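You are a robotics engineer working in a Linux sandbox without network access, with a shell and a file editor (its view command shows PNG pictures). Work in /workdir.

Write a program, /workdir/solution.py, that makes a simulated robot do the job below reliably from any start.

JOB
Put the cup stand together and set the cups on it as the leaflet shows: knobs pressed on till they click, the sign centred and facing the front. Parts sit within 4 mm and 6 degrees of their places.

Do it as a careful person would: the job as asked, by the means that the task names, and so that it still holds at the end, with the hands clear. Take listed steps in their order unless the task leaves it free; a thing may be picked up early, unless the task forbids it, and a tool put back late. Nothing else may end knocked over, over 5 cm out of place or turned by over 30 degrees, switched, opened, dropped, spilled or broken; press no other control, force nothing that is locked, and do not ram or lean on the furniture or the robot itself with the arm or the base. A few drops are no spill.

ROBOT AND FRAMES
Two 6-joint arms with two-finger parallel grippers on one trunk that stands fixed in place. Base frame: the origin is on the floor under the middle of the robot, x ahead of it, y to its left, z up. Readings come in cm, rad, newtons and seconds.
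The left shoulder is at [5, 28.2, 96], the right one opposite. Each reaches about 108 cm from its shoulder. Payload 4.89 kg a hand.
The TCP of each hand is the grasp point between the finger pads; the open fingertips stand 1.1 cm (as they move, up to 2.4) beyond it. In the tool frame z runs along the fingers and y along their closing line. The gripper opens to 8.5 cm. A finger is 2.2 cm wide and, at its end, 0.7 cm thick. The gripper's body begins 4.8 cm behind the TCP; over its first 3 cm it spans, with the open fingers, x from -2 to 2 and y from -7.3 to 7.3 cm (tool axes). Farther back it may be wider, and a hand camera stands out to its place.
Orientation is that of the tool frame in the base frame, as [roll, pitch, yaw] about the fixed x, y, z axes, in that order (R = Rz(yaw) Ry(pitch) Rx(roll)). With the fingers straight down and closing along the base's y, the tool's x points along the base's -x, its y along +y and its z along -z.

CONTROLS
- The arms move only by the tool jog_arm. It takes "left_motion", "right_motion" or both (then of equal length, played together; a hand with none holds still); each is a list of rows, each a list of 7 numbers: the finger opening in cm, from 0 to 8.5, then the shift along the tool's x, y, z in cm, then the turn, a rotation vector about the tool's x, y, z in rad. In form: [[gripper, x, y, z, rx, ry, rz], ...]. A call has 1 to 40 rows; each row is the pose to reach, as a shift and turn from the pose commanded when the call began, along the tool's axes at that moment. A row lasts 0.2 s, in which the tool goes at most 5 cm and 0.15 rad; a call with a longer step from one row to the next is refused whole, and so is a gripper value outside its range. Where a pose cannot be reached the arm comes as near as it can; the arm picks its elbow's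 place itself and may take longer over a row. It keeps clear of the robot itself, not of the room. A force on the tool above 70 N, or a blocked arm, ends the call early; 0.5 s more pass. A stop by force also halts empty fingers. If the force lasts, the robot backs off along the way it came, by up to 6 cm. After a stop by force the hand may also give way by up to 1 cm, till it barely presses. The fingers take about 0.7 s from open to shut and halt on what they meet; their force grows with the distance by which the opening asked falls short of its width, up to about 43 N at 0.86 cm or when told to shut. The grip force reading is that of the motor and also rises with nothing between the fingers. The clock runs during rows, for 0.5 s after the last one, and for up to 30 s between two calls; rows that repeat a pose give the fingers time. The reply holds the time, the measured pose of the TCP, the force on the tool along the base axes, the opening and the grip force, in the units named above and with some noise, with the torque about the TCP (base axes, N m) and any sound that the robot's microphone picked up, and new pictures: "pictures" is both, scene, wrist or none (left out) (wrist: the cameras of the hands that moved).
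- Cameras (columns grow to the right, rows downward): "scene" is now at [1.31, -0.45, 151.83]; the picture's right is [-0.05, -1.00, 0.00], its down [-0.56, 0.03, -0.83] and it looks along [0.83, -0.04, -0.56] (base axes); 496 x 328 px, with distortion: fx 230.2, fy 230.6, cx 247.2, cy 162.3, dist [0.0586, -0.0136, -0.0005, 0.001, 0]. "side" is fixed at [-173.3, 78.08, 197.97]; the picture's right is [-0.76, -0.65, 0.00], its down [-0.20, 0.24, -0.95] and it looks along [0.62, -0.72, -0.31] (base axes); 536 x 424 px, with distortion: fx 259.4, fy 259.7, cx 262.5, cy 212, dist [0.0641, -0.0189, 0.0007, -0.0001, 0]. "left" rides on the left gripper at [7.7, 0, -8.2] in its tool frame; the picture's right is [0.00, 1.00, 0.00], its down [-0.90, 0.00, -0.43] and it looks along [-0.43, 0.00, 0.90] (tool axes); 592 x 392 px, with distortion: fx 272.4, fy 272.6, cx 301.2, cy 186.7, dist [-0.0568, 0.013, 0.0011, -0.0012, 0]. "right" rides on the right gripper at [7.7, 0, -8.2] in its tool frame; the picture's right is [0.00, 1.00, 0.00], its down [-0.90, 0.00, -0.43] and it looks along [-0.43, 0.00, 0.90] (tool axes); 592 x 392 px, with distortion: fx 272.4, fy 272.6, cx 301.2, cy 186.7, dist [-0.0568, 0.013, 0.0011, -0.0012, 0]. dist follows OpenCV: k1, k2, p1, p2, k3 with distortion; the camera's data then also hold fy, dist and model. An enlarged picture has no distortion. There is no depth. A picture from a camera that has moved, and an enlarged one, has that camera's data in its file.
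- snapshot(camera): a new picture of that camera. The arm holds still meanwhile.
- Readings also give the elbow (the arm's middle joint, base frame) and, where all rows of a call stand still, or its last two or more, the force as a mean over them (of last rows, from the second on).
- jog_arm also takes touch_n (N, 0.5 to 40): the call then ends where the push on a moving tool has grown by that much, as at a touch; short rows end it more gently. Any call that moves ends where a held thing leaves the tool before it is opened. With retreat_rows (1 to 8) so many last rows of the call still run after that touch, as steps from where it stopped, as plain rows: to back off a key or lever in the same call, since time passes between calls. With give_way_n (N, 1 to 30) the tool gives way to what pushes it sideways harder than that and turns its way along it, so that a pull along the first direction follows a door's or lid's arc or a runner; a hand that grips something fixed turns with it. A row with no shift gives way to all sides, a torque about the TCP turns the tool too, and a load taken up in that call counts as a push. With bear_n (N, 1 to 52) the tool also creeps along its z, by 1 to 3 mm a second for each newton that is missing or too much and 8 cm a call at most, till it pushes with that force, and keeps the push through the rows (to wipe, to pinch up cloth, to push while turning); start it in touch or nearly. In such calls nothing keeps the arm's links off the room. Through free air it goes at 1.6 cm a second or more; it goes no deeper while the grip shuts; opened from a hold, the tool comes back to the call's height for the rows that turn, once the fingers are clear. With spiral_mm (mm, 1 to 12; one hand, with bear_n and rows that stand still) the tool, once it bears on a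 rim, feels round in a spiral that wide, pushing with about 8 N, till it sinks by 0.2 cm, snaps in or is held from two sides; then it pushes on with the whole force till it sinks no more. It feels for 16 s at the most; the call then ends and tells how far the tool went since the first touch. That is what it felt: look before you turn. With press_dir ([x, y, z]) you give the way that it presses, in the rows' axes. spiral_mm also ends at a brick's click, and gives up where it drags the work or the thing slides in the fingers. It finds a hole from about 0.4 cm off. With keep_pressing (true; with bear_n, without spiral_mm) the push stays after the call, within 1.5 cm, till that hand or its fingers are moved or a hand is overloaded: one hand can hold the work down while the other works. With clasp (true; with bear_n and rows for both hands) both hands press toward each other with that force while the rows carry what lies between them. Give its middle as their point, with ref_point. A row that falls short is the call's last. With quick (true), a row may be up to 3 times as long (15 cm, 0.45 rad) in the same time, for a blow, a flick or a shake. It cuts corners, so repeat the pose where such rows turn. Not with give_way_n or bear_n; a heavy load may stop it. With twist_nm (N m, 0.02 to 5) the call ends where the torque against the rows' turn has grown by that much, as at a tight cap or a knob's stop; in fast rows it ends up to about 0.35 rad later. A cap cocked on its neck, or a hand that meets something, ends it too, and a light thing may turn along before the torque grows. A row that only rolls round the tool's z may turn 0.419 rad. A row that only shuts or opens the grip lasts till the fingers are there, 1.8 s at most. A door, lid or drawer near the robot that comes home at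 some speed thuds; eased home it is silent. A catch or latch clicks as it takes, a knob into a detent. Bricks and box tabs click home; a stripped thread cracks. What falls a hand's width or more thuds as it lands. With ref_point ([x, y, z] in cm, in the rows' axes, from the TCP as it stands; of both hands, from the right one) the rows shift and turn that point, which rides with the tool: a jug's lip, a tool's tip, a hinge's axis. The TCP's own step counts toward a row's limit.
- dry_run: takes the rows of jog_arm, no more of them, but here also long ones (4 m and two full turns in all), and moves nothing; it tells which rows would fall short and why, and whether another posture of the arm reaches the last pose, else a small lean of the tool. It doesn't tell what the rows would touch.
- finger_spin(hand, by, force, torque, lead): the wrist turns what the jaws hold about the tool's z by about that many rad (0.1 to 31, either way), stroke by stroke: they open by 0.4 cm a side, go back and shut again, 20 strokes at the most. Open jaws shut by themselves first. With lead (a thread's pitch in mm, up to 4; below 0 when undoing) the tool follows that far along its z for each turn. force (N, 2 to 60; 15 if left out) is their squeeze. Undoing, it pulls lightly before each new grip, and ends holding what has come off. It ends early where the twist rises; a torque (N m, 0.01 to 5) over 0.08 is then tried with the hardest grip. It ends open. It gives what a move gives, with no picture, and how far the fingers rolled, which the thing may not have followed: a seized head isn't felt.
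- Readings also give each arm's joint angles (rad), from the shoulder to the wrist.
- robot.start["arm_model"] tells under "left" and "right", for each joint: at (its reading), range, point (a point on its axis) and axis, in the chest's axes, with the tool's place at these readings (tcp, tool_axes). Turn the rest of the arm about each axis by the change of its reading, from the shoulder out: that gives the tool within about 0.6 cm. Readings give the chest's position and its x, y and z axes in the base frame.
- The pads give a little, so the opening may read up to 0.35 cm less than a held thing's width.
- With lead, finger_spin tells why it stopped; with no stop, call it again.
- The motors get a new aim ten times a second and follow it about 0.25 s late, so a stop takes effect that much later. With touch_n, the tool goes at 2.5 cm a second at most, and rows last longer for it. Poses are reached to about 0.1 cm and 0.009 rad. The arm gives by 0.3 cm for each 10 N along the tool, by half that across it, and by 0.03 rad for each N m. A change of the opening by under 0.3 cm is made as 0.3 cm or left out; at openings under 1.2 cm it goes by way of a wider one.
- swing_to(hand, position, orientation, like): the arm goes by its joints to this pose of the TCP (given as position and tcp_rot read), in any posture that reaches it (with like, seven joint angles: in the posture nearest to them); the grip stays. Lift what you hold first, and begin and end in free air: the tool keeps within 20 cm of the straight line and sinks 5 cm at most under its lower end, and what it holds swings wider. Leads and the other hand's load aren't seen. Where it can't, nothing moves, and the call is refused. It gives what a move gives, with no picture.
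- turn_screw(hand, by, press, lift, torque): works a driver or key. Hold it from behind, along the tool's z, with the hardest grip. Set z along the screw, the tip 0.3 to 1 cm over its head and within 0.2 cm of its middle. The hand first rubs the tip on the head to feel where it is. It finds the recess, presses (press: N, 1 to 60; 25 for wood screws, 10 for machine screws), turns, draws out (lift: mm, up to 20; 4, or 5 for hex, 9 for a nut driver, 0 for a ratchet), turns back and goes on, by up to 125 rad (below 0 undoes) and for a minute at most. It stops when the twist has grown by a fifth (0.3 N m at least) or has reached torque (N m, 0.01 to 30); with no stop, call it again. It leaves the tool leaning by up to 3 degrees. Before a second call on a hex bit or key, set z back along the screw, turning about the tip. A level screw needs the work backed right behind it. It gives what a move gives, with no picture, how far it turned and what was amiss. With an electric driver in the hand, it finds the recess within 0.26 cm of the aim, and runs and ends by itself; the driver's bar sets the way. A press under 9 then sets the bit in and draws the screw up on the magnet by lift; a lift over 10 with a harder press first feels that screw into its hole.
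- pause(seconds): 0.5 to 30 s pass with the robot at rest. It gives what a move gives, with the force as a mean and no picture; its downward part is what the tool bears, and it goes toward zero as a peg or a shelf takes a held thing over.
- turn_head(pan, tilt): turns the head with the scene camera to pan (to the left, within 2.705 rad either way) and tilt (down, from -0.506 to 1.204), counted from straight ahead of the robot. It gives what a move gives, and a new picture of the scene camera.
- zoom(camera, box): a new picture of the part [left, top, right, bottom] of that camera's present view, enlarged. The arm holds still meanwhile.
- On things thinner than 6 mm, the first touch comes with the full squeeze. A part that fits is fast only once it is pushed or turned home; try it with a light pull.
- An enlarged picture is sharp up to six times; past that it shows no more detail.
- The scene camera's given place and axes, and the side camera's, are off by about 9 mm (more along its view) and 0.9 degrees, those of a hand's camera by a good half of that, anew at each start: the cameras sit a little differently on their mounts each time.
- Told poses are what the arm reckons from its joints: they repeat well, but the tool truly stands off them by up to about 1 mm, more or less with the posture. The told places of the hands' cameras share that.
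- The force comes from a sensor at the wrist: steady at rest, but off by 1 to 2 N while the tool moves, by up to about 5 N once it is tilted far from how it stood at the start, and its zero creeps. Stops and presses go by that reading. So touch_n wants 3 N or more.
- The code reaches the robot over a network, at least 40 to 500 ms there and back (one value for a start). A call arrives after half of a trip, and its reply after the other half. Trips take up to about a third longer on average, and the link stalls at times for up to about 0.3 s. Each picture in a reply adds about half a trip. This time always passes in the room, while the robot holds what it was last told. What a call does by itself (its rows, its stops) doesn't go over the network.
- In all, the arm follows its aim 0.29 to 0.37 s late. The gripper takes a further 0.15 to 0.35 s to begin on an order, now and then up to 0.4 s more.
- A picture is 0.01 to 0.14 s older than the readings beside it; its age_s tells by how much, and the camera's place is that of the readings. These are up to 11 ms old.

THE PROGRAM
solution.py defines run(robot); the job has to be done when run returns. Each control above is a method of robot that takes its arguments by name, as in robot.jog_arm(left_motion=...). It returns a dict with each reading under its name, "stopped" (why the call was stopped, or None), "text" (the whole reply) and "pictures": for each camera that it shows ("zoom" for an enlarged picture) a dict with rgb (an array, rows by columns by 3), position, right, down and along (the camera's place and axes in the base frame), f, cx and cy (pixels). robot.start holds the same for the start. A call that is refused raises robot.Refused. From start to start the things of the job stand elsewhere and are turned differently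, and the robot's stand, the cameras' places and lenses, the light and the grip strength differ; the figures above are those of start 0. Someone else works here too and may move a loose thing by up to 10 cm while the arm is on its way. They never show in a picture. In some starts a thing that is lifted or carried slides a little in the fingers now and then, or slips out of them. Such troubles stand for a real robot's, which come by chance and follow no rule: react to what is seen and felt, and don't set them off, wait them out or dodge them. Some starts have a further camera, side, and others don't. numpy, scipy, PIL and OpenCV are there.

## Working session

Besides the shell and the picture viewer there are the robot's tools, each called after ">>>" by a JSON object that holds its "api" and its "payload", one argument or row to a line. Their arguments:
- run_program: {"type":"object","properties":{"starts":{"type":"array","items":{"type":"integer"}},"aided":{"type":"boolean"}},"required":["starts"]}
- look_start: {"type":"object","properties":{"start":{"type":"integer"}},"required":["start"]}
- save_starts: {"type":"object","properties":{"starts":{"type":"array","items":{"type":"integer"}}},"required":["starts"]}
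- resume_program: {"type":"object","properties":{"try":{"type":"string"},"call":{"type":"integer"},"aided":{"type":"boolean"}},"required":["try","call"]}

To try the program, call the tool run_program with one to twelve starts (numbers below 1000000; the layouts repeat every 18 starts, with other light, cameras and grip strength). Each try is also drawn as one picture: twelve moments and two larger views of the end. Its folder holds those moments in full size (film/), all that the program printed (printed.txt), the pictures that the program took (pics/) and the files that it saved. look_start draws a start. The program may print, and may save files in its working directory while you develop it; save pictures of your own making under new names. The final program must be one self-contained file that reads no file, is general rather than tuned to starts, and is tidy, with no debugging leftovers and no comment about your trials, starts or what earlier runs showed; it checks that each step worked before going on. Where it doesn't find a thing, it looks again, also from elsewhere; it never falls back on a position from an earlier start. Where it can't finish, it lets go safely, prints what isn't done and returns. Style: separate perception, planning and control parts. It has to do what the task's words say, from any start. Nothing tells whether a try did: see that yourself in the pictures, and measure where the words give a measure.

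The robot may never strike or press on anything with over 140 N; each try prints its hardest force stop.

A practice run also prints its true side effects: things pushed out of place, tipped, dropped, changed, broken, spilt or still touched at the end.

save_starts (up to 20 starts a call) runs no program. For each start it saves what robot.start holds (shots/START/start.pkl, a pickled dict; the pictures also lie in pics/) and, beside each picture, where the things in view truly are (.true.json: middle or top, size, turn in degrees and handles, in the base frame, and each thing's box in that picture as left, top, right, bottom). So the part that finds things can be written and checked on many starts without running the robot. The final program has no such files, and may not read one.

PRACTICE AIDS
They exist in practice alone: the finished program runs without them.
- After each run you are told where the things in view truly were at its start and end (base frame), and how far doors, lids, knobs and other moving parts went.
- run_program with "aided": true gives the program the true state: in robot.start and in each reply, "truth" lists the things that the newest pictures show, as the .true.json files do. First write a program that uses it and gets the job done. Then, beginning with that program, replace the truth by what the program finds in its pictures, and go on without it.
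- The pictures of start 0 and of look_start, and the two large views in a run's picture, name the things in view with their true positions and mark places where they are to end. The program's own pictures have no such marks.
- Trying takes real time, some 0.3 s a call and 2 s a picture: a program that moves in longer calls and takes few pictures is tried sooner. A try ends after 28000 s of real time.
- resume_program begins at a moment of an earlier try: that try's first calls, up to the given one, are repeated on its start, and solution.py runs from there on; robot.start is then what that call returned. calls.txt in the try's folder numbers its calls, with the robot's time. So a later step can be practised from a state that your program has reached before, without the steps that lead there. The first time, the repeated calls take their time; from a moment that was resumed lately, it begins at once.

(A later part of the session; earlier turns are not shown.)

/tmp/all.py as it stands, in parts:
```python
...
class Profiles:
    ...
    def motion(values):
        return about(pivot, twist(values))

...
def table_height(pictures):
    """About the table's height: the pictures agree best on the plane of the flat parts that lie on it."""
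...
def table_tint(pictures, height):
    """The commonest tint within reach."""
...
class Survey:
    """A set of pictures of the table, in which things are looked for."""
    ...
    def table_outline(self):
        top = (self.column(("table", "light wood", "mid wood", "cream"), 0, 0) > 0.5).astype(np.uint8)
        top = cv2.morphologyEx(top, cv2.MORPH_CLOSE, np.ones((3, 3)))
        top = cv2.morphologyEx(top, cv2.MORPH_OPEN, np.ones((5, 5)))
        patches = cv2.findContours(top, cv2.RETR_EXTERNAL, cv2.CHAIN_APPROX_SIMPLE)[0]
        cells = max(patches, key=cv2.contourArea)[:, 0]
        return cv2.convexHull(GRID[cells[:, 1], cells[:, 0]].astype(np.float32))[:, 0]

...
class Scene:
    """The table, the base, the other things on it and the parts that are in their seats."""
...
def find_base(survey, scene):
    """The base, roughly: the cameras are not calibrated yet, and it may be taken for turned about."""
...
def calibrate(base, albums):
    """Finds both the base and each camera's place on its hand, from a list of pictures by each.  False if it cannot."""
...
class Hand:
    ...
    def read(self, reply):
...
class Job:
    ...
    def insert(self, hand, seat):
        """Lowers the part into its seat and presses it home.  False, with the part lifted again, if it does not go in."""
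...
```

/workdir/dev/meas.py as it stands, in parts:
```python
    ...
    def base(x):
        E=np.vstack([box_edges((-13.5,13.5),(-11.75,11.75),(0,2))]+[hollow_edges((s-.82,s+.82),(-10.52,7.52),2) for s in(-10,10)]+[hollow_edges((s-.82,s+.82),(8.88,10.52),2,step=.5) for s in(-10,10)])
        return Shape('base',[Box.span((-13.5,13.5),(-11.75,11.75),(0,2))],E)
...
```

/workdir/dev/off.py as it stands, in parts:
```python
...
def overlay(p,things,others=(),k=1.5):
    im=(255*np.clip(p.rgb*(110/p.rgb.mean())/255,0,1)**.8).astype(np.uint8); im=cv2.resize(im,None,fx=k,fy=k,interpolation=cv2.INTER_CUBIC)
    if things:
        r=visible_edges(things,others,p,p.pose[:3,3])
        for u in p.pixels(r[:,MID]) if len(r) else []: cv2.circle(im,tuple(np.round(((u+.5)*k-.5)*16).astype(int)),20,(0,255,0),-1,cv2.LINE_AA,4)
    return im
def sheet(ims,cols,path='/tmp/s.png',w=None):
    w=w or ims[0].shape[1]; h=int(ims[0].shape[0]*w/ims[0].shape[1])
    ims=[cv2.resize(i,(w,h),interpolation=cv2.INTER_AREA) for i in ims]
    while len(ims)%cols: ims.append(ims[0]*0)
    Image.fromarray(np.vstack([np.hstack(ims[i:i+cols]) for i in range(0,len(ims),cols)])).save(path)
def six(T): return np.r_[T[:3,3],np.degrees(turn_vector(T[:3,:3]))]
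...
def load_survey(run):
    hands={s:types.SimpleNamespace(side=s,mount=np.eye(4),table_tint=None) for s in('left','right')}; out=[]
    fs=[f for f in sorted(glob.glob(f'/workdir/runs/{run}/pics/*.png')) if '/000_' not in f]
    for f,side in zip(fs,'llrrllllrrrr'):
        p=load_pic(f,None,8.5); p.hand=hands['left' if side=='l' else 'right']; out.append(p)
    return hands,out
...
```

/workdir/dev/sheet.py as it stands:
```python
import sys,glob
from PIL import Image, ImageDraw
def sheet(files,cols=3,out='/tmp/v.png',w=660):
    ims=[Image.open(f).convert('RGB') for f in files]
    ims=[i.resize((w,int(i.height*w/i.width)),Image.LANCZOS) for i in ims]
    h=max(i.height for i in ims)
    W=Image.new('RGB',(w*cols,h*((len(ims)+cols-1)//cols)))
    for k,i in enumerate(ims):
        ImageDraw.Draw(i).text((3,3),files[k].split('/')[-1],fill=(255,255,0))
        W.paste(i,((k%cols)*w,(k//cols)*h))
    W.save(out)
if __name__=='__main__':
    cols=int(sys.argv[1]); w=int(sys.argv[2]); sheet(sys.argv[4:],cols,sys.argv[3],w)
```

```bash
cd /workdir/dev; cat src/f2_views.py src/g_control.py src/h_job.py
```

```text
# ---- Where to look from ----

SAFE_HEIGHT = 114.0
CHECK_VIEWS = ((0, 28, 0.2), (-1.2, 30, 0.2), (1.0, 30, 0.3))
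BASE_VIEWS = ((0, 36, 0.15), (-1.3, 38, 0.1), (1.2, 40, 0.1), (-0.6, 42, 0.6))


def rest_pose(arm):
    return hand_pose((50, 42 * arm.outward, SAFE_HEIGHT), 0, 0.25)


def survey_poses(arm):
    return [hand_pose((58, 42 * arm.outward - 5, SAFE_HEIGHT), 0, 0.25),
            hand_pose((62, 14 * arm.outward - 5, SAFE_HEIGHT), 0, 0.2)]


def search_views(arm, centre):
    """Further views of the table on this arm's side: the point, yaw, distance and tilt of each."""
    spots = (((-12, 8), 0.9), ((8, 25), -0.9), ((-12, 35), 0), ((10, 5), -1.2))
    return [(centre + (x, y * arm.outward, 0), yaw, 40, 0.1) for (x, y), yaw in spots]


def view_pose(arm, point, yaw, distance, tilt, floor):
    """A pose from which the camera looks at the point, leaning as far as reach needs and staying above the floor."""
    for lean in np.arange(0, 0.9, 0.1):
        away = unit(np.append(point[:2] - arm.shoulder[:2], 0))
        rotation = turn(np.cross(away, UP) * lean) @ hand_pose((0, 0, 0), yaw * arm.outward, tilt)[:3, :3]
        sight = rotation @ CAMERA[:3, :3] @ unit((0, -0.2, 1))
        place = pose(point - distance * sight - rotation @ CAMERA[:3, 3], rotation)
        place[:3, 3] += sight / sight[2] * max(floor - gripper(WIDE).moved(place).corners()[:, 2].min(), 0)
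        if arm.slack(place) > 2:
            break
    return arm.drawn_in(place)


# =============================================================================
# CONTROL
# =============================================================================

TOUCH = 5.0
STILL = np.zeros(6)


class Setback(Exception):
    """A step did not work; it may be tried again after a new look."""


class Hand:
    """One arm with its gripper and its camera."""

    def __init__(self, robot, side):
        self.robot, self.side, self.arm = robot, side, Arm(side)
        self.lens = robot.start["pictures"][side]
        self.grip = WIDE
        self.mount, self.table_tint = np.eye(4), None
        self.load = self.hold = self.transfer = None
        self.sounds = ""
        self.read(robot.start)

    def read(self, reply):
        rotation = Rotation.from_euler("xyz", reply[f"{self.side}_tcp_rot"]).as_matrix()
        self.pose = pose(reply[f"{self.side}_position"], rotation)
        self.opening = reply[f"{self.side}_opening"]
        self.stopped = reply.get("stopped")
        self.sounds += reply.get("heard") or ""
        if self.load:
            self.load.pose = self.pose @ self.hold

    def holds(self):
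        """Whether the fingers stand as far apart as the part that they took is wide."""
        return abs(self.opening + 0.1 - self.transfer.grip.width) < 0.3

    def pads(self):
        """The pose at which the pads touch what they hold."""
        return self.pose @ shift(z=fingertip(self.opening) - 0.6)

    def body(self):
        """The gripper and what it holds, in the tool's frame."""
        if self.load:
            return gripper(self.opening) + self.load.shape.solid.moved(self.hold)
        return gripper(self.opening) + fingers(self.grip)

    def jog(self, rows, **options):
        rows = [[float(self.grip), *map(float, row)] for row in rows]
        try:
            self.read(self.robot.jog_arm(**{f"{self.side}_motion": rows}, pictures="none", **options))
        except self.robot.Refused as refusal:
            raise Setback(f"a move was refused: {refusal}") from refusal
        return not self.stopped

    def follow(self, poses, **options):
        """Goes through the poses, one to a row.  False if something stopped it."""
        poses = list(poses) + [poses[-1]] * (not options)
        while poses:
            rows = []
            while poses and len(rows) < 40 and (not rows or norm(rows[-1][3:]) < 2.4):
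                step = inverse(self.pose) @ poses.pop(0)
                rows.append(np.append(step[:3, 3], turn_vector(step[:3, :3])))
            if not self.jog(rows, **options):
                return False
        return True

    def move(self, goal, step=2.0, **options):
        """Goes straight to the pose, so far in each row."""
        return self.follow(self.arm.glide(self.pose, goal, step), **options)

    def rise(self, height, step=1.0):
        return self.move(shift(z=height) @ self.pose, step)

    def set_fingers(self, opening):
        self.grip = opening
        self.jog([STILL])

    def press(self, force, seconds=0.4, **options):
        """Bears straight down with that force."""
        down = [float(value) for value in -self.pose[2, :3]]
        self.jog([STILL] * round(seconds / 0.2), bear_n=force, press_dir=down, **options)

    def picture(self, points=None):
        """A new picture from this hand's camera, enlarged around the points if there are any."""
        box = None if points is None else zoom_box(self.lens, self.pose @ CAMERA, points)
        if box:
            data = self.robot.zoom(camera=self.side, box=box)["pictures"]["zoom"]
        else:
            data = self.robot.snapshot(camera=self.side)["pictures"][self.side]
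        return Picture(data, self)


# =============================================================================
# THE JOB
# =============================================================================

TRIES = 8
LOOK_HEIGHT = 4.5
LOW = 17.0


class Job:
    def __init__(self, robot):
        self.hands = [Hand(robot, side) for side in ("left", "right")]
        self.scene = Scene(0.0)

    def do(self):
        """Fills the first empty seat, again and again.  After a setback it frees the hands and looks anew."""
        tries, trouble = collections.Counter(), None
        while True:
            seat = next(iter(self.scene.empty_seats()), None)
            tries[seat] += 1
            if tries[seat] > TRIES:
                raise trouble or Setback("the work does not get on")
            try:
                if not self.scene.things:
                    self.survey()
                elif trouble or not seat:
                    self.free_hands()
                    self.look_again()
                seat, trouble = next(iter(self.scene.empty_seats()), None), None
                if not seat:
                    return
                self.fill(seat)
            except Setback as setback:
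                trouble = setback

    def finish(self):
        """Leaves both hands empty and clear, as far as that can be done."""
        self.free_hands()
        for hand in self.hands:
            with contextlib.suppress(Setback):
                self.rest(hand)

    # ---- Getting about ----

    def go(self, hand, goal):
        """Takes a free way to the goal, and feels its way on the last stretch down among the things."""
        body = hand.body()
        route = hand.arm.route(hand.pose, goal, body, self.scene.obstacles(hand.load), 2 if hand.load else 4)
        if route is None:
            raise Setback("there is no free way")
        route, descent = [hand.pose] + route, []
        while (len(route) > 1 and route[-1][2, 3] < route[-2][2, 3] - 0.3
               and body.moved(route[-1]).corners()[:, 2].min() < self.scene.height + LOW):
            descent.insert(0, route.pop())
        if route[1:] and not hand.follow(route[1:]) or descent and not hand.follow(descent, touch_n=2.5 * TOUCH):
            raise Setback(hand.stopped)
        if norm(hand.pose[:3, 3] - goal[:3, 3]) > 1:
            raise Setback("the arm fell short")

    def rest(self, hand):
        if apart(hand.pose, rest_pose(hand.arm)) > 1:
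            self.go(hand, rest_pose(hand.arm))

    def travel(self, hand, goal):
        for other in self.hands:
            if other is not hand:
                self.rest(other)
        self.go(hand, goal)

    def free_hands(self):
        for hand, step in itertools.product(self.hands, (self.put_back, self.lay_down)):
            with contextlib.suppress(Setback):
                step(hand)

    # ---- Looking ----

    def look_at(self, hand, point, yaw, distance, tilt, points=None):
        floor = max(thing.corners()[:, 2].max() for thing in self.scene.things) + 2
        self.travel(hand, view_pose(hand.arm, point, yaw, distance, tilt, floor))
        return hand.picture(points)

    def survey(self):
        """Finds the table and all that is on it, and calibrates the hands' cameras on the base."""
        pictures, albums = [], []
        for hand in self.hands:
            hand.mount = np.eye(4)
            hand.rise(SAFE_HEIGHT - 2 - hand.pose[2, 3], 4.0)
            for place in survey_poses(hand.arm):
                hand.move(place, 4.0)
                pictures.append(hand.picture())
            hand.move(rest_pose(hand.arm), 4.0)
        scene = self.scene = Scene(table_height(pictures))
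        for hand in self.hands:
            albums.append([picture for picture in pictures if picture.hand is hand])
            hand.table_tint = table_tint(albums[-1], scene.height)
        survey = Survey(pictures, scene.height)
        scene.table = survey.table_outline()
        scene.base = find_base(survey, scene)
        for hand, album in zip(self.hands, albums):
            for view in BASE_VIEWS:
                hand.move(view_pose(hand.arm, scene.base.pose[:3, 3], *view, scene.height + 24), 4.0)
                album.append(hand.picture(scene.base.corners()))
            hand.move(rest_pose(hand.arm), 4.0)
        if not calibrate(scene.base, albums):
            raise Setback("the base was not found")
        scene.height, scene.centre, scene.things = scene.base.pose[2, 3], scene.base.pose[:2, 3].copy(), [scene.base]
        survey = Survey(pictures, scene.height)
        scene.table = survey.table_outline()
        scene.leaflet = find_leaflet(survey, scene)
        find_packed(survey, scene)
        find_laid_out(survey, scene)
        scene.bare = survey.bare_table() | covered(Solid.union(thing.solid().grown(2.5) for thing in scene.things))
        self.search(pictures)

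    def look_again(self):
        pictures = []
        for hand in self.hands:
            for place in survey_poses(hand.arm):
                self.travel(hand, place)
                pictures.append(hand.picture())
        refresh(self.scene, pictures)
        self.search(pictures)

    def search(self, pictures):
        """Looks, from more and more places, for the parts that are missing, and sees which way the sign faces."""
        scene = self.scene
        for hand in (None, *self.hands):
            if hand and any(missing(scene, seat) for seat in scene.seats):
                views = search_views(hand.arm, np.append(scene.centre, scene.height))
                pictures = pictures + [self.look_at(hand, *view) for view in views]
            for seat in scene.seats:
                if missing(scene, seat) and seat is next(s for s in scene.seats if s.name == seat.name):
                    self.find_strays(Survey(pictures, scene.height), seat)
        for sign in scene.others(*scene.stand()):
            if sign.shape is SIGN:
                face_print(sign, self.look_at(self.hands[1], sign.middle(), 0, 34, 0.5, sign.corners()))

    def find_strays(self, survey, seat):
        """Takes a close look at each place where the pictures may show a missing part for the seat."""
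        scene = self.scene
        find_packed(survey, scene)
        for thing in stray_sightings(survey, scene, seat)[:missing(scene, seat) + 2] if missing(scene, seat) else []:
            hand = min(self.hands, key=lambda hand: norm(hand.arm.shoulder - thing.middle()))
            around = thing.solid().grown(3.0).corners()
            pictures = [self.look_at(hand, thing.middle(), *view, around) for view in CHECK_VIEWS]
            if identify(scene, thing, pictures):
                scene.things.append(thing)
            if not missing(scene, seat):
                break

    # ---- Handling a part ----

    def take(self, transfer):
        hand, thing, grip = transfer.hand, transfer.thing, transfer.grip
        hand.grip = grip.opening
        self.travel(hand, hand.arm.drawn_in(shift(z=LOOK_HEIGHT) @ transfer.start @ grip.pose))
        if not track(self.scene, [thing], [hand.picture(thing.corners())], ON_TABLE, 0.8):
            if thing.shape in (SHELF, KNOB, CUP):
                self.scene.forget(thing)
            raise Setback(f"the {thing.name} is not where it was")
        thing.pose = transfer.start = like_pose(thing.shape, thing.pose, transfer.start)
        hand.transfer = transfer
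        hand.move(shift(z=3.0) @ thing.pose @ grip.pose, 1.0)
        if not hand.move(thing.pose @ grip.pose, 0.5, touch_n=TOUCH):
            raise Setback(f"the fingers met something beside the {thing.name}")
        hand.set_fingers(0)
        if not hand.holds():
            raise Setback(f"the fingers missed the {thing.name}")
        hand.load, hand.hold = thing, inverse(grip.pose)

    def lift(self, hand):
        if not hand.rise(lift_out(hand.load), 0.5) or not hand.holds():
            raise Setback(f"the {hand.load.name} did not come up")

    def check_hold(self, hand, pictures):
        """Measures how the part lies in the fingers.  False if the pictures do not tell."""
        if not hand.holds():
            raise Setback(f"the {hand.load.name} has left the fingers")
        found = track_load(self.scene, hand.load, pictures, hand.pads())
        hand.hold = inverse(hand.pose) @ hand.load.pose
        return found

    def let_go(self, hand):
        opening, hand.load, hand.transfer = hand.transfer.grip.opening, None, None
        hand.set_fingers(opening)
        hand.move(hand.arm.drawn_in(shift(z=LOOK_HEIGHT) @ hand.pose, 0.5), 1.0)

    def put_down(self, hand, place, depth=0.0):
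        thing, above = hand.load, shift(z=depth + HOVER) @ place
        self.travel(hand, above @ inverse(hand.hold))
        self.check_hold(hand, [hand.picture(thing.corners())])
        hand.move(above @ inverse(hand.hold), 0.5)
        hand.move(shift(z=-0.4) @ place @ inverse(hand.hold), 0.2, touch_n=TOUCH)
        if thing.pose[2, 3] > place[2, 3] + 0.6:
            raise Setback(f"the {thing.name} cannot be set down")
        self.let_go(hand)
        thing.pose = place

    def put_back(self, hand):
        """Empties the hand: a part that it still holds goes back to where it came from."""
        if hand.load:
            hand.set_fingers(0)
            if hand.holds():
                hand.rise(3.0)
                return self.put_down(hand, hand.transfer.start, lift_out(hand.load) - HOVER)
            self.scene.forget(hand.load)
        if hand.transfer:
            self.let_go(hand)

    def lay_down(self, hand):
        """Lowers what the hand holds until it rests on something, and lets go."""
        if hand.load:
            drop = hand.load.corners()[:, 2].min() - self.scene.height + 0.5
            hand.move(shift(z=-drop) @ hand.pose, 0.3, touch_n=TOUCH)
            self.let_go(hand)

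    def set_aside(self, transfer):
        hand, thing = transfer.hand, transfer.thing
        self.take(transfer)
        self.lift(hand)
        self.put_down(hand, transfer.goal)
        if not track(self.scene, [thing], [hand.picture(thing.corners())], ON_TABLE, 0.8):
            self.scene.forget(thing)
            raise Setback(f"the {thing.name} is not where it was put")

    # ---- The base ----

    def place_base(self):
        scene = self.scene
        site = plan_site(scene, self.hands)
        later = scene.foreseen(site, scene.steps[2][-1])
        for knob in sorted(scene.loose(scene.steps[2][-1]), key=lambda thing: thing.pose[0, 3]):
            if knob in in_the_way(scene, site) or taking_cost(later, self.hands, knob, knob.pose) > 6:
                transfer = plan_parking(scene, self.hands, knob, swept(scene.base, site), later)
                if not transfer:
                    raise Setback("there is no room to set a knob aside")
                self.set_aside(transfer)
        if misfit(scene.base, site) < (0.5, 0.03):
            return
        transfer = plan_slide(scene, self.hands, site)
        if not transfer:
            raise Setback("the base cannot be slid")
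        hand = transfer.hand
        self.take(transfer)
        hand.follow([place @ inverse(hand.hold) for place in slide(scene.base.pose, site, 0.6)[1:]])
        self.let_go(hand)
        scene.base.pose = site
        pictures = [self.look_at(hand, site[:3, 3], *view) for view in BASE_VIEWS[:2]]
        if not relocate(scene, [scene.base], Survey(pictures, scene.height)):
            raise Setback("the base is not where it was slid")

    # ---- Filling a seat ----

    def fill(self, seat):
        """Fills the seat, or takes one step toward that.  What lies loose on the stand is dealt with first."""
        scene = self.scene
        if missing(scene, seat):
            raise Setback(f"a {seat.name} was not found")
        riders = scene.riders()
        if not riders and scene.stand() == [scene.base]:
            self.place_base()
        things = [thing for thing in scene.loose(seat) if thing in riders or not riders]
        transfer = things and plan_seat(scene, self.hands, seat, things)
        if transfer:
            return self.bring(transfer, seat)
        detours = [plan_stopover(scene, self.hands, thing, seat) for thing in things]
        detours += [plan_parking(scene, self.hands, thing, Solid.of(), scene) for thing in riders if not things]
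        if not any(detours):
            raise Setback(f"the {seat.name} cannot be brought to its seat")
        self.set_aside(min(filter(None, detours), key=lambda transfer: transfer.cost))

    def bring(self, transfer, seat):
        hand, thing = transfer.hand, transfer.thing
        self.take(transfer)
        self.lift(hand)
        above = shift(z=seat.depth + HOVER) @ transfer.goal
        self.travel(hand, above @ inverse(hand.hold))
        for _ in range(4):
            if not self.line_up(hand, seat):
                self.look_from_higher(hand, seat)
            if self.insert(hand, seat):
                break
        else:
            raise Setback(f"the {seat.name} does not go in")
        self.let_go(hand)
        thing.pose = like_pose(seat.shape, self.scene.place_of(seat), thing.pose)
        if not (seat.shape is KNOB and hand.sounds or self.sits_well(hand, seat, thing)):
            raise Setback(f"the {seat.name} is not seen to sit well")
        seat.part = thing

    def aim(self, hand, seat, height=0.0):
        """The tool's pose at which the held part would be so high over its seat."""
        place = self.scene.place_of(seat) @ shift(*seat.bias, height)
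        return like_pose(seat.shape, place, hand.load.pose) @ inverse(hand.hold)

    def measure(self, hand, seat, spread=SETTLED, slack=0.4):
        """Sees in one picture how the part lies in the fingers and where the stand is.  False if it does not tell."""
        scene, place = self.scene, self.scene.place_of(seat)
        around = np.vstack([hand.load.corners(), Solid.of(((-4, 4), (-4, 4), (-2, 0))).moved(place).corners()])
        pictures = [hand.picture(around)]
        return self.check_hold(hand, pictures) and track(scene, scene.stand(), pictures, spread, slack, place)

    def line_up(self, hand, seat):
        """Brings the held part to just above its seat.  False if the pictures are of no help in that."""
        for _ in range(3):
            if not self.measure(hand, seat):
                return False
            goal = self.aim(hand, seat, seat.depth + HOVER)
            off, angle = misfit(hand.load, goal @ hand.hold)
            hand.move(goal, 0.3)
            if off < 0.3 and angle < 0.04:
                break
        return True

    def look_from_higher(self, hand, seat):
        self.go(hand, hand.arm.drawn_in(self.aim(hand, seat, seat.depth + HOVER + 6)))
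        if not self.measure(hand, seat, ON_TABLE, 0.8):
            raise Setback(f"the {seat.name} and its seat cannot be made out")
        self.go(hand, self.aim(hand, seat, seat.depth + HOVER))

    def insert(self, hand, seat):
        """Lowers the part into its seat and presses it home.  False, with the part lifted again, if it does not go in."""
        def proud():
            return hand.pose[2, 3] - home[2, 3]

        home, hand.sounds = self.aim(hand, seat), ""
        hand.move(shift(z=seat.depth + 0.4) @ home, 0.4, touch_n=2 * TOUCH)
        touched = not hand.move(shift(z=-0.7) @ home, 0.15, touch_n=TOUCH)
        if not touched or not hand.holds():
            raise Setback(f"the {seat.name} found no seat")
        if proud() > max(seat.depth - 0.25, 0.4):
            hand.press(10, spiral_mm=3)
        if seat.shape is KNOB:
            for force in (20, 35, 52):
                if not hand.sounds and (force == 20 or proud() < seat.depth / 2):
                    hand.press(force, 1.4)
        elif proud() > 0.15:
            hand.press(12, 1.0)
        done = proud() < max(seat.depth / 2, 0.3)
        if seat.shape is not KNOB and self.check_hold(hand, [hand.picture(hand.load.corners())]):
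            done = not has_caught(seat, self.scene.place_of(seat), hand.load) and done
        if not done:
            hand.rise(seat.depth + HOVER - proud(), 0.4)
        return done

    def sits_well(self, hand, seat, thing):
        """Looks at the part, from one place after another, until it is seen to sit well."""
        scene, pictures = self.scene, []
        points = np.vstack([thing.corners(), Solid.of(((-7, 7), (-7, 7), (0, 0))).moved(thing.pose).corners()])
        for view in CHECK_VIEWS:
            pictures.append(self.look_at(hand, points.mean(0), *view, points))
            if seat.shape in (POST, SIGN) and len(pictures) < 2 or not track(scene, scene.stand(), pictures, ON_TABLE, 1.0):
                continue
            place = thing.pose = like_pose(seat.shape, scene.place_of(seat), thing.pose)
            if track(scene, [thing], pictures, IN_SEAT, 0.5) and is_seated(seat, place, thing):
                thing.pose = thing.pose if seat.shape in (POST, SIGN) else place
                return True
        has_caught(seat, scene.place_of(seat), thing)
        return False


def run(robot):
    job = Job(robot)
    try:
        job.do()
    except Setback as setback:
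        print(f"Stopped, because {setback}.")
    job.finish()
    undone = collections.Counter(seat.name for seat in job.scene.empty_seats())
    if undone:
        print("Not in place:", ", ".join(f"{count} x {name}" for name, count in undone.items()))
```

```bash
cd /workdir/dev; cat wrap.py show.sh off.py mk.sh; ls /workdir; ls /workdir/runs | tail -15
```

```text
# ======== DEV ========
import os, time, pickle, traceback, sys
from PIL import Image
np.set_printoptions(precision=2, suppress=True, linewidth=200)
_LOG = open("dev.log", "w"); _N = [0, 0]; _JOB = []
def _log(*a): print(*a, file=_LOG, flush=True)
def _six(T): return np.r_[T[:3, 3], np.degrees(turn_vector(T[:3, :3]))]
class _Robot:
    def __init__(s, r): s._r = r; s.start = r.start; s.Refused = r.Refused
    def __getattr__(s, k):
        f = getattr(s._r, k)
        def g(*a, **kw):
            r = f(*a, **kw); _N[0] += 1
            if k == "jog_arm":
                side = "left" if "left_motion" in kw else "right"; m = kw[side + "_motion"]
                o = {a: b for a, b in kw.items() if "motion" not in a and a not in ("pictures", "press_dir")}
                extra = {a: b for a, b in r.items() if not a.startswith(("left_", "right_", "chest", "head")) and a not in ("t", "text", "pictures", "stopped", "truth") and "joints allow" not in a and "stopped in" not in a}
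                _log(f" #{_N[0]} t{r['t']:.0f} {side[0]} n{len(m)} g{m[-1][0]:.1f}", o or "", "->", np.array(r[side + "_position"]), "op", r[side + "_opening"], "F", r[side + "_wrist_force"], (r["stopped"] or "").split("; the commanded")[0].replace("the force on the tool changed by as much as was asked", "TOUCH"), extra or "")
            elif k not in ("zoom", "snapshot"): _log(f" #{_N[0]} {k}", kw, r.get("stopped"))
            return r
        return g
def _overlay(p, things, others):
    im = (255 * np.clip(p.rgb * (110 / p.rgb.mean()) / 255, 0, 1) ** .8).astype(np.uint8); k = 900 / im.shape[1]
    im = cv2.resize(im, None, fx=k, fy=k, interpolation=cv2.INTER_CUBIC)
    r = visible_edges(things, others, p, p.pose[:3, 3])
    for u in p.pixels(r[:, MID]) if len(r) else []:
        cv2.circle(im, tuple(int(v) for v in np.round(((u + .5) * k - .5) * 16)), 24, (0, 255, 0), -1, cv2.LINE_AA, 4)
    return im
def _dump(things): return [(t.shape.name, t.pose.copy(), t.colour) for t in things]
_track, _fit, _last = track, fit, [None]
def fit(*a, **k):
    _last[0] = _fit(*a, **k); return _last[0]
def track(scene, things, pictures, spread, slack, pivot=None, guesses=()):
    before = things[0].pose.copy(); P = before if pivot is None else pivot.copy()
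    ok = _track(scene, things, pictures, spread, slack, pivot, guesses); m = _last[0]; _N[1] += 1
    if guesses and ok: m = _fit(things, pictures, (.01,) * 3 + (.001,) * 3, .1, scene.others(*things))
    name = f"f{_N[1]:03d}_{things[0].shape.name.replace(' ', '')}"
    _log(f"  {name} #{_N[0]} sup {m.support:.2f}/{m.weakest:.2f} n {m.seen:.0f} d", _six(inverse(P) @ (things[0].pose @ inverse(before) if ok else m.motion) @ P), "OK" if ok else "BAD")
    shown = things if ok else [t.moved(m.motion) for t in things]
    Image.fromarray(_overlay(pictures[-1], shown, scene.others(*things))).save(name + ".jpg", quality=80)
    return ok
_tl = track_load
def track_load(scene, thing, pictures, pads):
    before = thing.pose.copy(); ok = _tl(scene, thing, pictures, pads); _N[1] += 1
    m = _fit([thing], pictures, (.01,) * 3 + (.001,) * 3, .1, scene.others(thing), pads)
    name = f"f{_N[1]:03d}_held{thing.shape.name}"
    _log(f"  {name} #{_N[0]} sup {m.support:.2f}/{m.weakest:.2f} n {m.seen:.0f} d", _six(inverse(pads) @ thing.pose @ inverse(before) @ pads), "OK" if ok else "BAD")
    Image.fromarray(_overlay(pictures[-1], [thing], scene.others(thing))).save(name + ".jpg", quality=80)
    return ok
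def _trace(name):
    f = getattr(Job, name)
    def g(self, *a, **k):
        d = []
        for x in a:
            if isinstance(x, Transfer): d.append(f"{x.thing.name} {x.hand.side} cost {x.cost:.1f} grip {x.grip.pose[:3, 3]} tilt {math.acos(min(1, -x.grip.pose[2, 2])):.2f}")
            if isinstance(x, Seat): d.append(f"{x.name} {x.pose[:3, 3]}")
            if isinstance(x, np.ndarray) and x.shape == (4, 4): d.append(str(x[:3, 3]))
        _log(name.upper(), *d)
        if name == "insert": home = self.aim(*a); place = self.scene.place_of(a[1]); hold = a[0].hold.copy(); n0 = _N[0]
        try:
            r = f(self, *a, **k)
            if name == "insert": _log("  SEATED", a[1].shape.name, a[0].side, r, _N[0] - n0, (a[0].pose[:3, 3] - home[:3, 3]) @ place[:3, :3], "toolx", (home[:3, 0] @ place[:3, :3]), "bias", a[1].bias)
            if name == "insert" and not r: _SET.append(f"#{_N[0]} retry {a[1].name}")
        except Setback as e:
            if not hasattr(e, "told"):
                e.told = 1; _log("SETBACK", e); _SET.append(f"#{_N[0]} {e}"[:100])
                if len([s for s in _SET if "retry" not in s]) > _MAXSET: raise RuntimeError("too many setbacks")
            raise
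        if name in ("fill", "survey", "look_again"): _save(self)
        if name in ("survey", "look_again"): _log("  things", len(self.scene.things), "missing", sorted({s.name for s in self.scene.seats if missing(self.scene, s)}), "empty", sum(not s.part for s in self.scene.seats))
        if name == "survey": _log("  base", _six(self.scene.base.pose), [_six(h.mount) for h in self.hands])
        if name == "fill" and a[0].shape in (POST, SIGN): _log("  misfit", np.array(misfit(a[0].part, self.scene.place_of(a[0]))) * (1, 57.3) if a[0].part else None)
        return r
    setattr(Job, name, g)
_SET = []
def _save(job):
    sc = job.scene
    pickle.dump(dict(table=sc.table, bare=sc.bare, height=sc.height, centre=sc.centre, leaflet=sc.leaflet and sc.leaflet.pose, things=_dump(sc.things),
                     parts=[sc.things.index(s.part) if s.part else None for s in sc.seats], base=sc.things.index(sc.base),
                     hands=[(h.mount, h.table_tint, h.lens, h.grip) for h in job.hands], n=_N[0]), open(f"state_{_N[0]}.pkl", "wb"))
def _restore(job, path):
    D = pickle.load(open(path, "rb")); sc = job.scene = Scene(D["height"]); sc.table = D["table"]; sc.centre = D["centre"]; sc.bare = D["bare"]
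    names = {s.name: s for s in (BASE, SIDE, SHELF, KNOB, POST, SIGN, CUP, RACK, HOLDER)}
    sc.leaflet = Thing(LEAFLET, D["leaflet"]); sc.things = [Thing(names[n], rigid(P), c) for n, P, c in D["things"]]; sc.base = sc.things[D["base"]]
    for s, k in zip(sc.seats, D["parts"]): s.part = None if k is None else sc.things[k]
    for h, (m, t, l, g) in zip(job.hands, D["hands"]): h.mount, h.table_tint, h.lens, h.grip = m, t, l, g
    _N[0] = D["n"]
_RESUME = None; _MAXSET = 6
for _n in ("survey", "take", "lift", "set_aside", "place_base", "fill", "line_up", "insert", "put_down", "lay_down", "bring", "search", "sits_well", "look_again", "find_strays", "look_from_higher"):
    if hasattr(Job, _n): _trace(_n)
_init = Job.__init__
def _new(self, robot):
    if _RESUME: robot.start = dict(robot.start, pictures={"left": None, "right": None})
    _init(self, robot); _JOB.append(self)
    if _RESUME: _restore(self, _RESUME)
Job.__init__ = _new
_run = run
def run(robot):
    t0 = time.time()
    try: _run(_Robot(robot))
    except Exception:
        _log(traceback.format_exc()); print(traceback.format_exc()[-150:])
    sc = _JOB[0].scene
    print("calls", _N[0], "real", round(time.time() - t0), "setbacks", _SET)
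    if sc and sc.things: pickle.dump((sc.table, sc.leaflet and sc.leaflet.pose, _dump(sc.things), [h.mount for h in _JOB[0].hands]), open("scene.pkl", "wb"))
_ident = identify
def identify(scene, thing, pictures):
    a = _six(thing.pose); r = _ident(scene, thing, pictures); _log("  identify", thing.name, a, "->", _six(thing.pose), r); return r
_face = face_shows
def face_shows(*a):
    r = _face(*a); _log("  face", r); return r
_gone = is_gone
def is_gone(scene, thing, pictures):
    r = _gone(scene, thing, pictures); _log("  gone?", thing.name, thing.pose[:3, 3], f"{_last[0].support:.2f} {_last[0].seen:.0f}", r); return r
#!/bin/bash
# show.sh run from to : log lines between call numbers, without plain moves unless 4th arg
python - "$@" <<'PY'
import sys,re
r,a,b=sys.argv[1],int(sys.argv[2]),int(sys.argv[3]); n=0
for l in open(f'/workdir/runs/{r}/dev.log'):
    m=re.match(r' #(\d+)',l) or re.match(r'  f\d+_\w+ #(\d+)',l)
    if m: n=int(m.group(1))
    if a<=n<=b:
        if len(sys.argv)<5 and (re.match(r' #\d+ t\d+ . n\d+ g[\d.]+  -> .*\] +$',l.rstrip('\n')) or l.startswith(('LIFT','LET_GO','  misfit [0. 0.]')) or (l.startswith('  gone?') and 'False' in l)): continue
        print(re.sub(' +',' ',l.rstrip())[:170])
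PY
"""offline helpers"""
import sys, glob, pickle, time, types
from PIL import Image
SRC=''.join(open(f).read() for f in sorted(glob.glob('/workdir/dev/src/*.py')))
exec(compile(SRC,'/tmp/all.py','exec')); open('/tmp/all.py','w').write(SRC)
np.set_printoptions(precision=2,suppress=True,linewidth=200)
def load_log(path):
    D=pickle.load(open(path,'rb')); hands={s:types.SimpleNamespace(side=s,mount=np.eye(4)) for s in('left','right')}
    pics=[]
    for d in D['log']:
        p=Picture(d['data'],hands[d['side']],fingers(d['opening']).grown(.3).moved(d['pose'])); p.tag=d['tag']; p.tool=d['pose']; pics.append(p)
    return D['truth'],hands,pics
def true_things(truth,z=73):
    out=[]
    for t in truth:
        for key,sh in (('stand base',BASE),('stepped',SIDE),('post',POST),('shelf',SHELF),('sipping cup',CUP),('cup sign',SIGN),('black knob',KNOB)):
            if key in t['name']:
                out.append(Thing(sh,upright(*t['centre'][:2],t['foot_top_z'][0],math.radians(t['yaw'])),t['name'].split()[0] if sh is CUP else ''))
    return out
def overlay(p,things,others=(),k=1.5):
    im=(255*np.clip(p.rgb*(110/p.rgb.mean())/255,0,1)**.8).astype(np.uint8); im=cv2.resize(im,None,fx=k,fy=k,interpolation=cv2.INTER_CUBIC)
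    if things:
        r=visible_edges(things,others,p,p.pose[:3,3])
        for u in p.pixels(r[:,MID]) if len(r) else []: cv2.circle(im,tuple(np.round(((u+.5)*k-.5)*16).astype(int)),20,(0,255,0),-1,cv2.LINE_AA,4)
    return im
def sheet(ims,cols,path='/tmp/s.png',w=None):
    w=w or ims[0].shape[1]; h=int(ims[0].shape[0]*w/ims[0].shape[1])
    ims=[cv2.resize(i,(w,h),interpolation=cv2.INTER_AREA) for i in ims]
    while len(ims)%cols: ims.append(ims[0]*0)
    Image.fromarray(np.vstack([np.hstack(ims[i:i+cols]) for i in range(0,len(ims),cols)])).save(path)
def six(T): return np.r_[T[:3,3],np.degrees(turn_vector(T[:3,:3]))]
def load_scenes():
    out={}; names={s.name:s for s in (BASE,SIDE,SHELF,KNOB,POST,SIGN,CUP,RACK,HOLDER)}
    for k,(table,leaf,things) in pickle.load(open('/workdir/dev/scenes.pkl','rb')).items():
        sc=Scene(73.); sc.bare=GRID[...,1]<46; sc.table=table; sc.leaflet=Thing(LEAFLET,leaf); sc.things=[Thing(names[n],P.copy(),c) for n,P,c in things]; sc.base=sc.things[0]; sc.centre=sc.base.pose[:2,3].copy()
        for t in sc.things:
            if t.shape is SIGN and t.pose[0,1]<0: t.pose=t.pose@upright(0,0,0,math.pi)
        out[k]=sc
    return out
ARMS=[types.SimpleNamespace(side=s,arm=Arm(s)) for s in('left','right')]
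import json
NAMES={s.name:s for s in (BASE,SIDE,SHELF,KNOB,POST,SIGN,CUP,RACK,HOLDER)}
def load_pic(path,mount,opening,side='left',tint=None):
    d=json.load(open(path[:-4]+'.json')); d['rgb']=np.asarray(Image.open(path).convert('RGB'))
    tool=rigid(pose(d['position'],np.array([d['right'],d['down'],d['along']]).T))@inverse(CAMERA)
    h=types.SimpleNamespace(side=side,mount=mount,table_tint=tint,pose=tool,opening=opening)
    p=Picture(d,h); p.tool=tool; return p
def load_state(path):
    D=pickle.load(open(path,'rb')); sc=Scene(D['height']); sc.table=D['table']; sc.centre=D['centre']; sc.bare=D.get('bare',np.ones(GRID.shape[:2],bool)); sc.leaflet=Thing(LEAFLET,D['leaflet'])
    sc.things=[Thing(NAMES[n],rigid(P),c) for n,P,c in D['things']]; sc.base=sc.things[D['base']]
    for s,k in zip(sc.seats,D['parts']): s.part=None if k is None else sc.things[k]
    return sc,D['hands']
def load_survey(run):
    hands={s:types.SimpleNamespace(side=s,mount=np.eye(4),table_tint=None) for s in('left','right')}; out=[]
    fs=[f for f in sorted(glob.glob(f'/workdir/runs/{run}/pics/*.png')) if '/000_' not in f]
    for f,side in zip(fs,'llrrllllrrrr'):
        p=load_pic(f,None,8.5); p.hand=hands['left' if side=='l' else 'right']; out.append(p)
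    return hands,out
import re,functools
@functools.cache
def pic_files(run):
    calls=[int(l.split()[0]) for l in open(f'/workdir/runs/{run}/calls.txt') if l.split()[-1] in('zoom','snapshot')]
    fs=[f for f in sorted(glob.glob(f'/workdir/runs/{run}/pics/*.png'),key=lambda f:int(f.split('/')[-1].split('_')[0])) if '/000_' not in f]
    return dict(zip(calls,fs))
def state_before(run,call):
    fs=[f for f in glob.glob(f'/workdir/runs/{run}/state_*.pkl') if int(f.split('_')[-1][:-4])<=call]
    return load_state(max(fs,key=lambda f:int(f.split('_')[-1][:-4])))
def pic_at(run,call):
    """the picture of that call, with the hand that moved last"""
    for l in open(f'/workdir/runs/{run}/dev.log'):
        m=re.match(r' #(\d+) t\d+ (.) n.* op ([\d.]+)',l)
        if m and int(m.group(1))<call: s,op=m.group(2),float(m.group(3))
    sc,hands=state_before(run,max(call,70)); k=int(s=='r')
    p=load_pic(pic_files(run)[call],hands[k][0],op,['left','right'][k],hands[k][1]); p.opening=op; return p
def held_cases(shape,runs):
    out=[]
    for run in runs:
        first=False
        for l in open(f'/workdir/runs/{run}/dev.log'):
            m=re.match(r'BRING (.*?) (left|right) cost \S+ grip \[(.*?)\] tilt (\S+)',l)
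            if m:
                name=m.group(1); pos=np.array(m.group(3).split(),float); first=name.endswith(shape.name)
                if first: g=min(grips(shape),key=lambda g:norm(g.pose[:3,3]-pos)+abs(math.acos(min(1,-g.pose[2,2]))-float(m.group(4)))); tilt=float(m.group(4))*np.sign(g.pose[0,2]+1e-9)
            m=re.match(r'  f\d+_held\w+ #(\d+)',l)
            if m and first: out.append((run,int(m.group(1)),name,g,tilt)); first=False
    return out
RUNS16=[f'016_start{k}' for k in (114,115,118,119,121,122,124)]
#!/bin/bash
cd /workdir
if [ "$1" = final ]; then cat dev/src/*.py > solution.py; else cat dev/src/*.py dev/wrap.py $1 > solution.py; fi
python -m py_compile solution.py && python -m pyflakes solution.py 2>/dev/null | grep -v "imported but\|redefinition" | head; wc -l solution.py
__pycache__
dev
pics
runs
shots
solution.py
start0
016_start123
016_start124
017_start0
018_start113
018_start115
018_start116
018_start117
018_start119
018_start120
018_start123
018_start125
018_start126
018_start127
018_start128
018_start129
```

```bash
cd /workdir/dev; ./show.sh 018_start129 0 80 | head -20; ls /workdir/runs/018_start129/pics | head -40; python sheet.py 4 450 /tmp/s.png $(ls /workdir/runs/018_start129/pics/*.png | grep -v /000_ | head -12)
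```

```text
SURVEY
SETBACK the base was not found
SURVEY
SETBACK the base was not found
SURVEY
000_left.json
000_left.png
000_right.json
000_right.png
000_scene.json
000_scene.png
000_side.json
000_side.png
003_left.json
003_left.png
006_left.json
006_left.png
011_right.json
011_right.png
013_right.json
013_right.png
018_zoom.json
018_zoom.png
020_zoom.json
020_zoom.png
024_zoom.json
024_zoom.png
027_zoom.json
027_zoom.png
031_zoom.json
031_zoom.png
033_zoom.json
033_zoom.png
037_zoom.json
037_zoom.png
040_zoom.json
040_zoom.png
045_left.json
045_left.png
047_left.json
047_left.png
052_right.json
052_right.png
055_right.json
055_right.png
```

View /tmp/s.png

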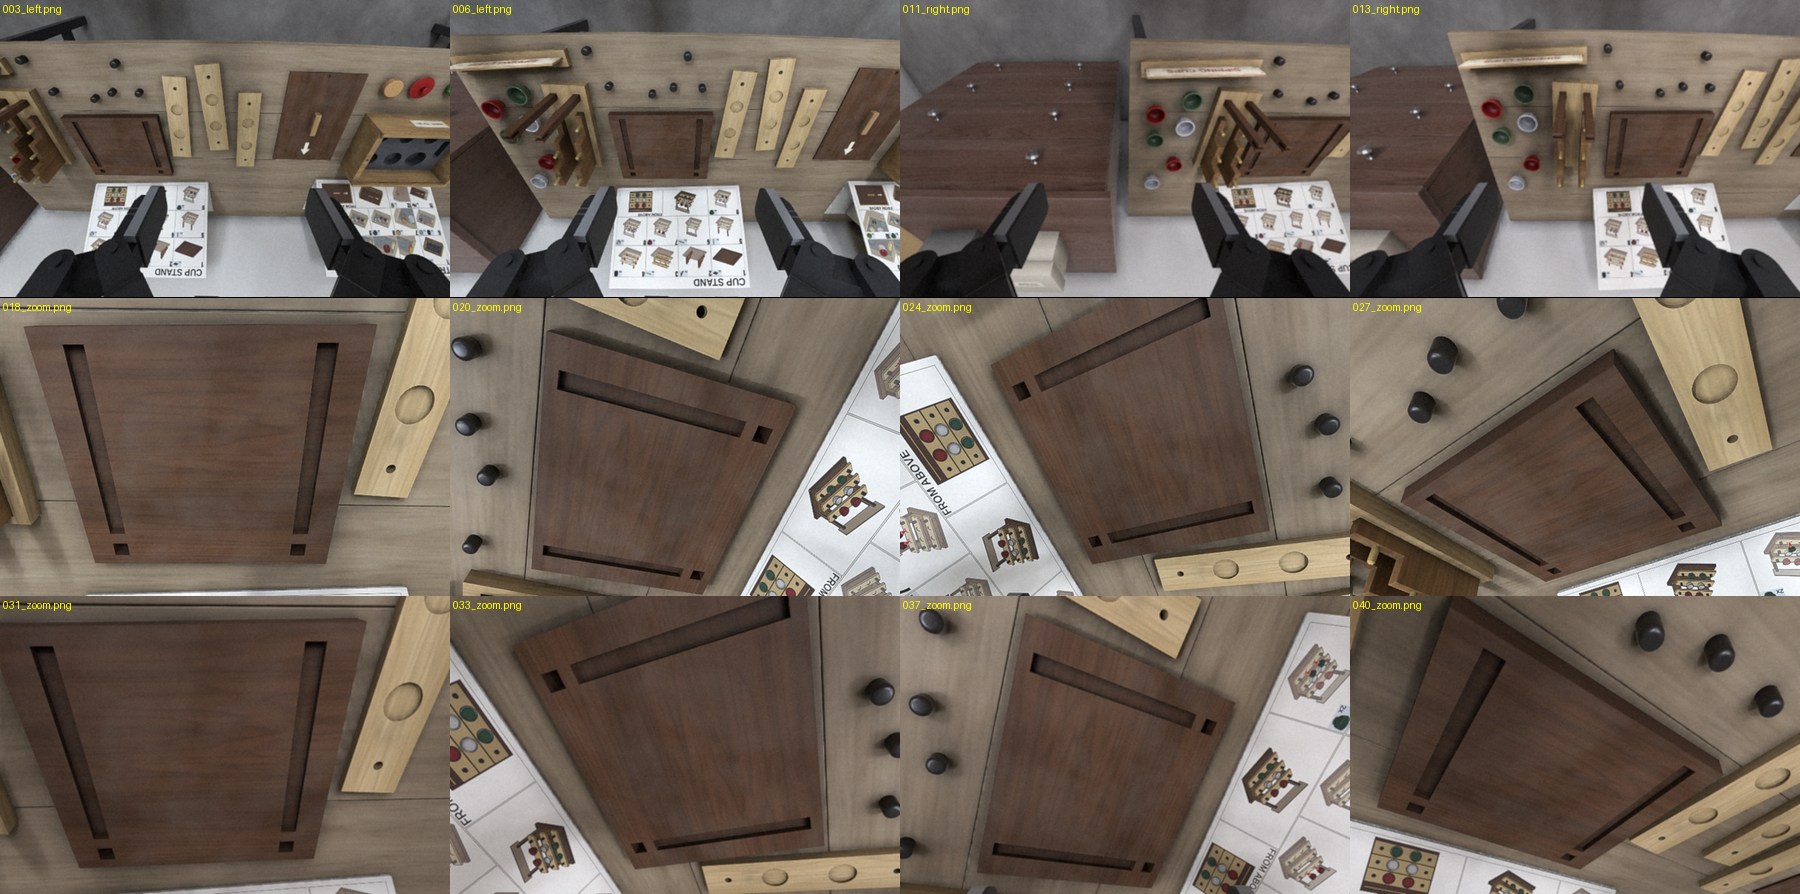

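```bash
cd /workdir/dev; cat /tmp/p4.py; cat > /tmp/q1.py <<'E'
import sys; sys.path.insert(0,'/workdir/dev')
exec(open('/workdir/dev/off.py').read())
run=sys.argv[1]
hands,pics=load_survey(run)
sv=pics[:4]; sc=Scene(table_height(sv)); print('h',sc.height)
albums=[[p for p in pics if p.hand is hands[s]] for s in('left','right')]
for s,a in zip(('left','right'),albums): hands[s].table_tint=table_tint(a[:2],sc.height)
survey=Survey(sv,sc.height); sc.table=survey.table_outline(); base=find_base(survey,sc); print(six(base.pose))
_f=fit
def fit(*a,**k):
    m=_f(*a,**k); print('  fit',a[3],f'{m.support:.2f} {m.weakest:.2f}',six(m.motion@a[0][0].pose),six(a[1][0].hand.mount@m.mount)); return m
print(calibrate(base,albums))
sheet([overlay(p,[base]) for p in pics[4:]],4,w=480)
E
python /tmp/q1.py 018_start129
```

```text
exec(open('/workdir/dev/off.py').read())
_fit=fit; LOG=[]
def fit(*a,**k):
    m=_fit(*a,**k); LOG.append((k.get('pads'),m.support,(m.motion@a[0][0].pose)[:3,3].copy())); return m
out={}
for run in [r.split('/')[-1] for r in sorted(glob.glob('/workdir/runs/016*'))]:
    if run.endswith('118'): continue
    hands,P=load_survey(run); sc,H=state_before(run,40); LOG.clear()
    base=Thing(BASE,sc.base.pose@upright(.3,.3,.2,.01)); ok=calibrate(base,[[p for p in P if p.hand is h] for h in hands.values()])
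    L=[l for l in LOG if l[0]]
    print(run[-3:],ok,round(sc.height,2),[round(float(l[2][2]),2) for l in L[:3]],[round(float(l[1]),2) for l in L[2:]],'xy diff',(L[2][2]-L[3][2])[:2],*[six(inverse(H[k][0])@h.mount)[:3] for k,h in enumerate(hands.values())])
    out[run]=[h.mount for h in hands.values()]
pickle.dump(out,open('/tmp/mounts.pkl','wb'))
h 71.0
[92.   6.4 71.   0.   0.   0. ]
  fit 1.6 0.41 0.35 [91.34  6.29 71.94  0.    0.    0.24] [-0.23 -0.35 -0.7   0.05 -0.23  0.13]
  fit 0.5 0.42 0.37 [91.34  6.27 71.81  0.    0.    0.11] [-0.26 -0.41 -0.65  0.03 -0.19  0.23]
  fit 1.6 0.38 0.32 [  91.33    6.31   72.01   -0.     -0.   -179.75] [-0.21 -0.36 -0.71  0.04 -0.25  0.09]
  fit 0.5 0.41 0.36 [  91.34    6.27   71.84   -0.     -0.   -179.88] [-0.25 -0.4  -0.66  0.03 -0.21  0.22]
  fit 1.6 0.43 0.38 [91.44  6.3  72.26  0.    0.    1.42] [-0.53 -0.02 -0.36  0.77  0.28 -1.01]
  fit 0.5 0.45 0.41 [91.42  6.3  72.35  0.    0.    1.53] [-0.57  0.05 -0.43  0.82  0.31 -1.03]
  fit 1.6 0.43 0.39 [  91.43    6.3    72.24   -0.     -0.   -178.51] [-0.54 -0.01 -0.35  0.81  0.31 -1.05]
  fit 0.5 0.44 0.39 [  91.42    6.31   72.31   -0.     -0.   -178.42] [-0.58  0.04 -0.4   0.83  0.33 -1.07]
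  fit 1.6 0.37 0.29 [91.48  6.98 70.93  0.    0.    0.64] [ 0.16  0.69  0.26  1.26  0.36 -1.02]
  fit 0.5 0.36 0.29 [91.47  6.98 70.94  0.    0.    0.85] [-0.02  0.79  0.24  1.39  0.63 -1.08]
  fit 1.6 0.36 0.30 [  91.64    6.84   70.6    -0.     -0.   -179.42] [ 0.35  0.34  0.81  1.03 -0.01 -1.07]
  fit 0.5 0.37 0.30 [  91.66    6.83   70.49   -0.     -0.   -179.35] [ 0.36  0.32  0.95  1.08 -0.01 -1.15]
  fit 0.3 0.43 0.39 [91.45  6.3  72.18  0.    0.    1.51] [-0.52 -0.04 -0.28  0.81  0.28 -1.11]
  fit 1.6 0.38 0.30 [91.71  6.77 72.49  0.    0.    1.3 ] [-0.64 -0.15  0.75  0.2   1.57  0.12]
  fit 0.5 0.39 0.32 [91.78  6.8  72.12  0.    0.    1.23] [-0.99 -0.3   1.2   0.33  1.98  0.31]
  fit 0.3 0.39 0.32 [91.77  6.82 72.15  0.    0.    1.44] [-1.03 -0.26  1.21  0.35  2.02  0.29]
  fit 0.3 0.36 0.28 [91.8   6.51 72.17  0.    0.    1.38] [-0.28 -0.38 -0.19  0.1  -0.28 -0.96]
  fit 0.3 0.41 0.40 [91.8   6.49 72.17  0.    0.    1.36] [-0.86 -0.13  1.32  0.53  1.73  0.34]
False
```

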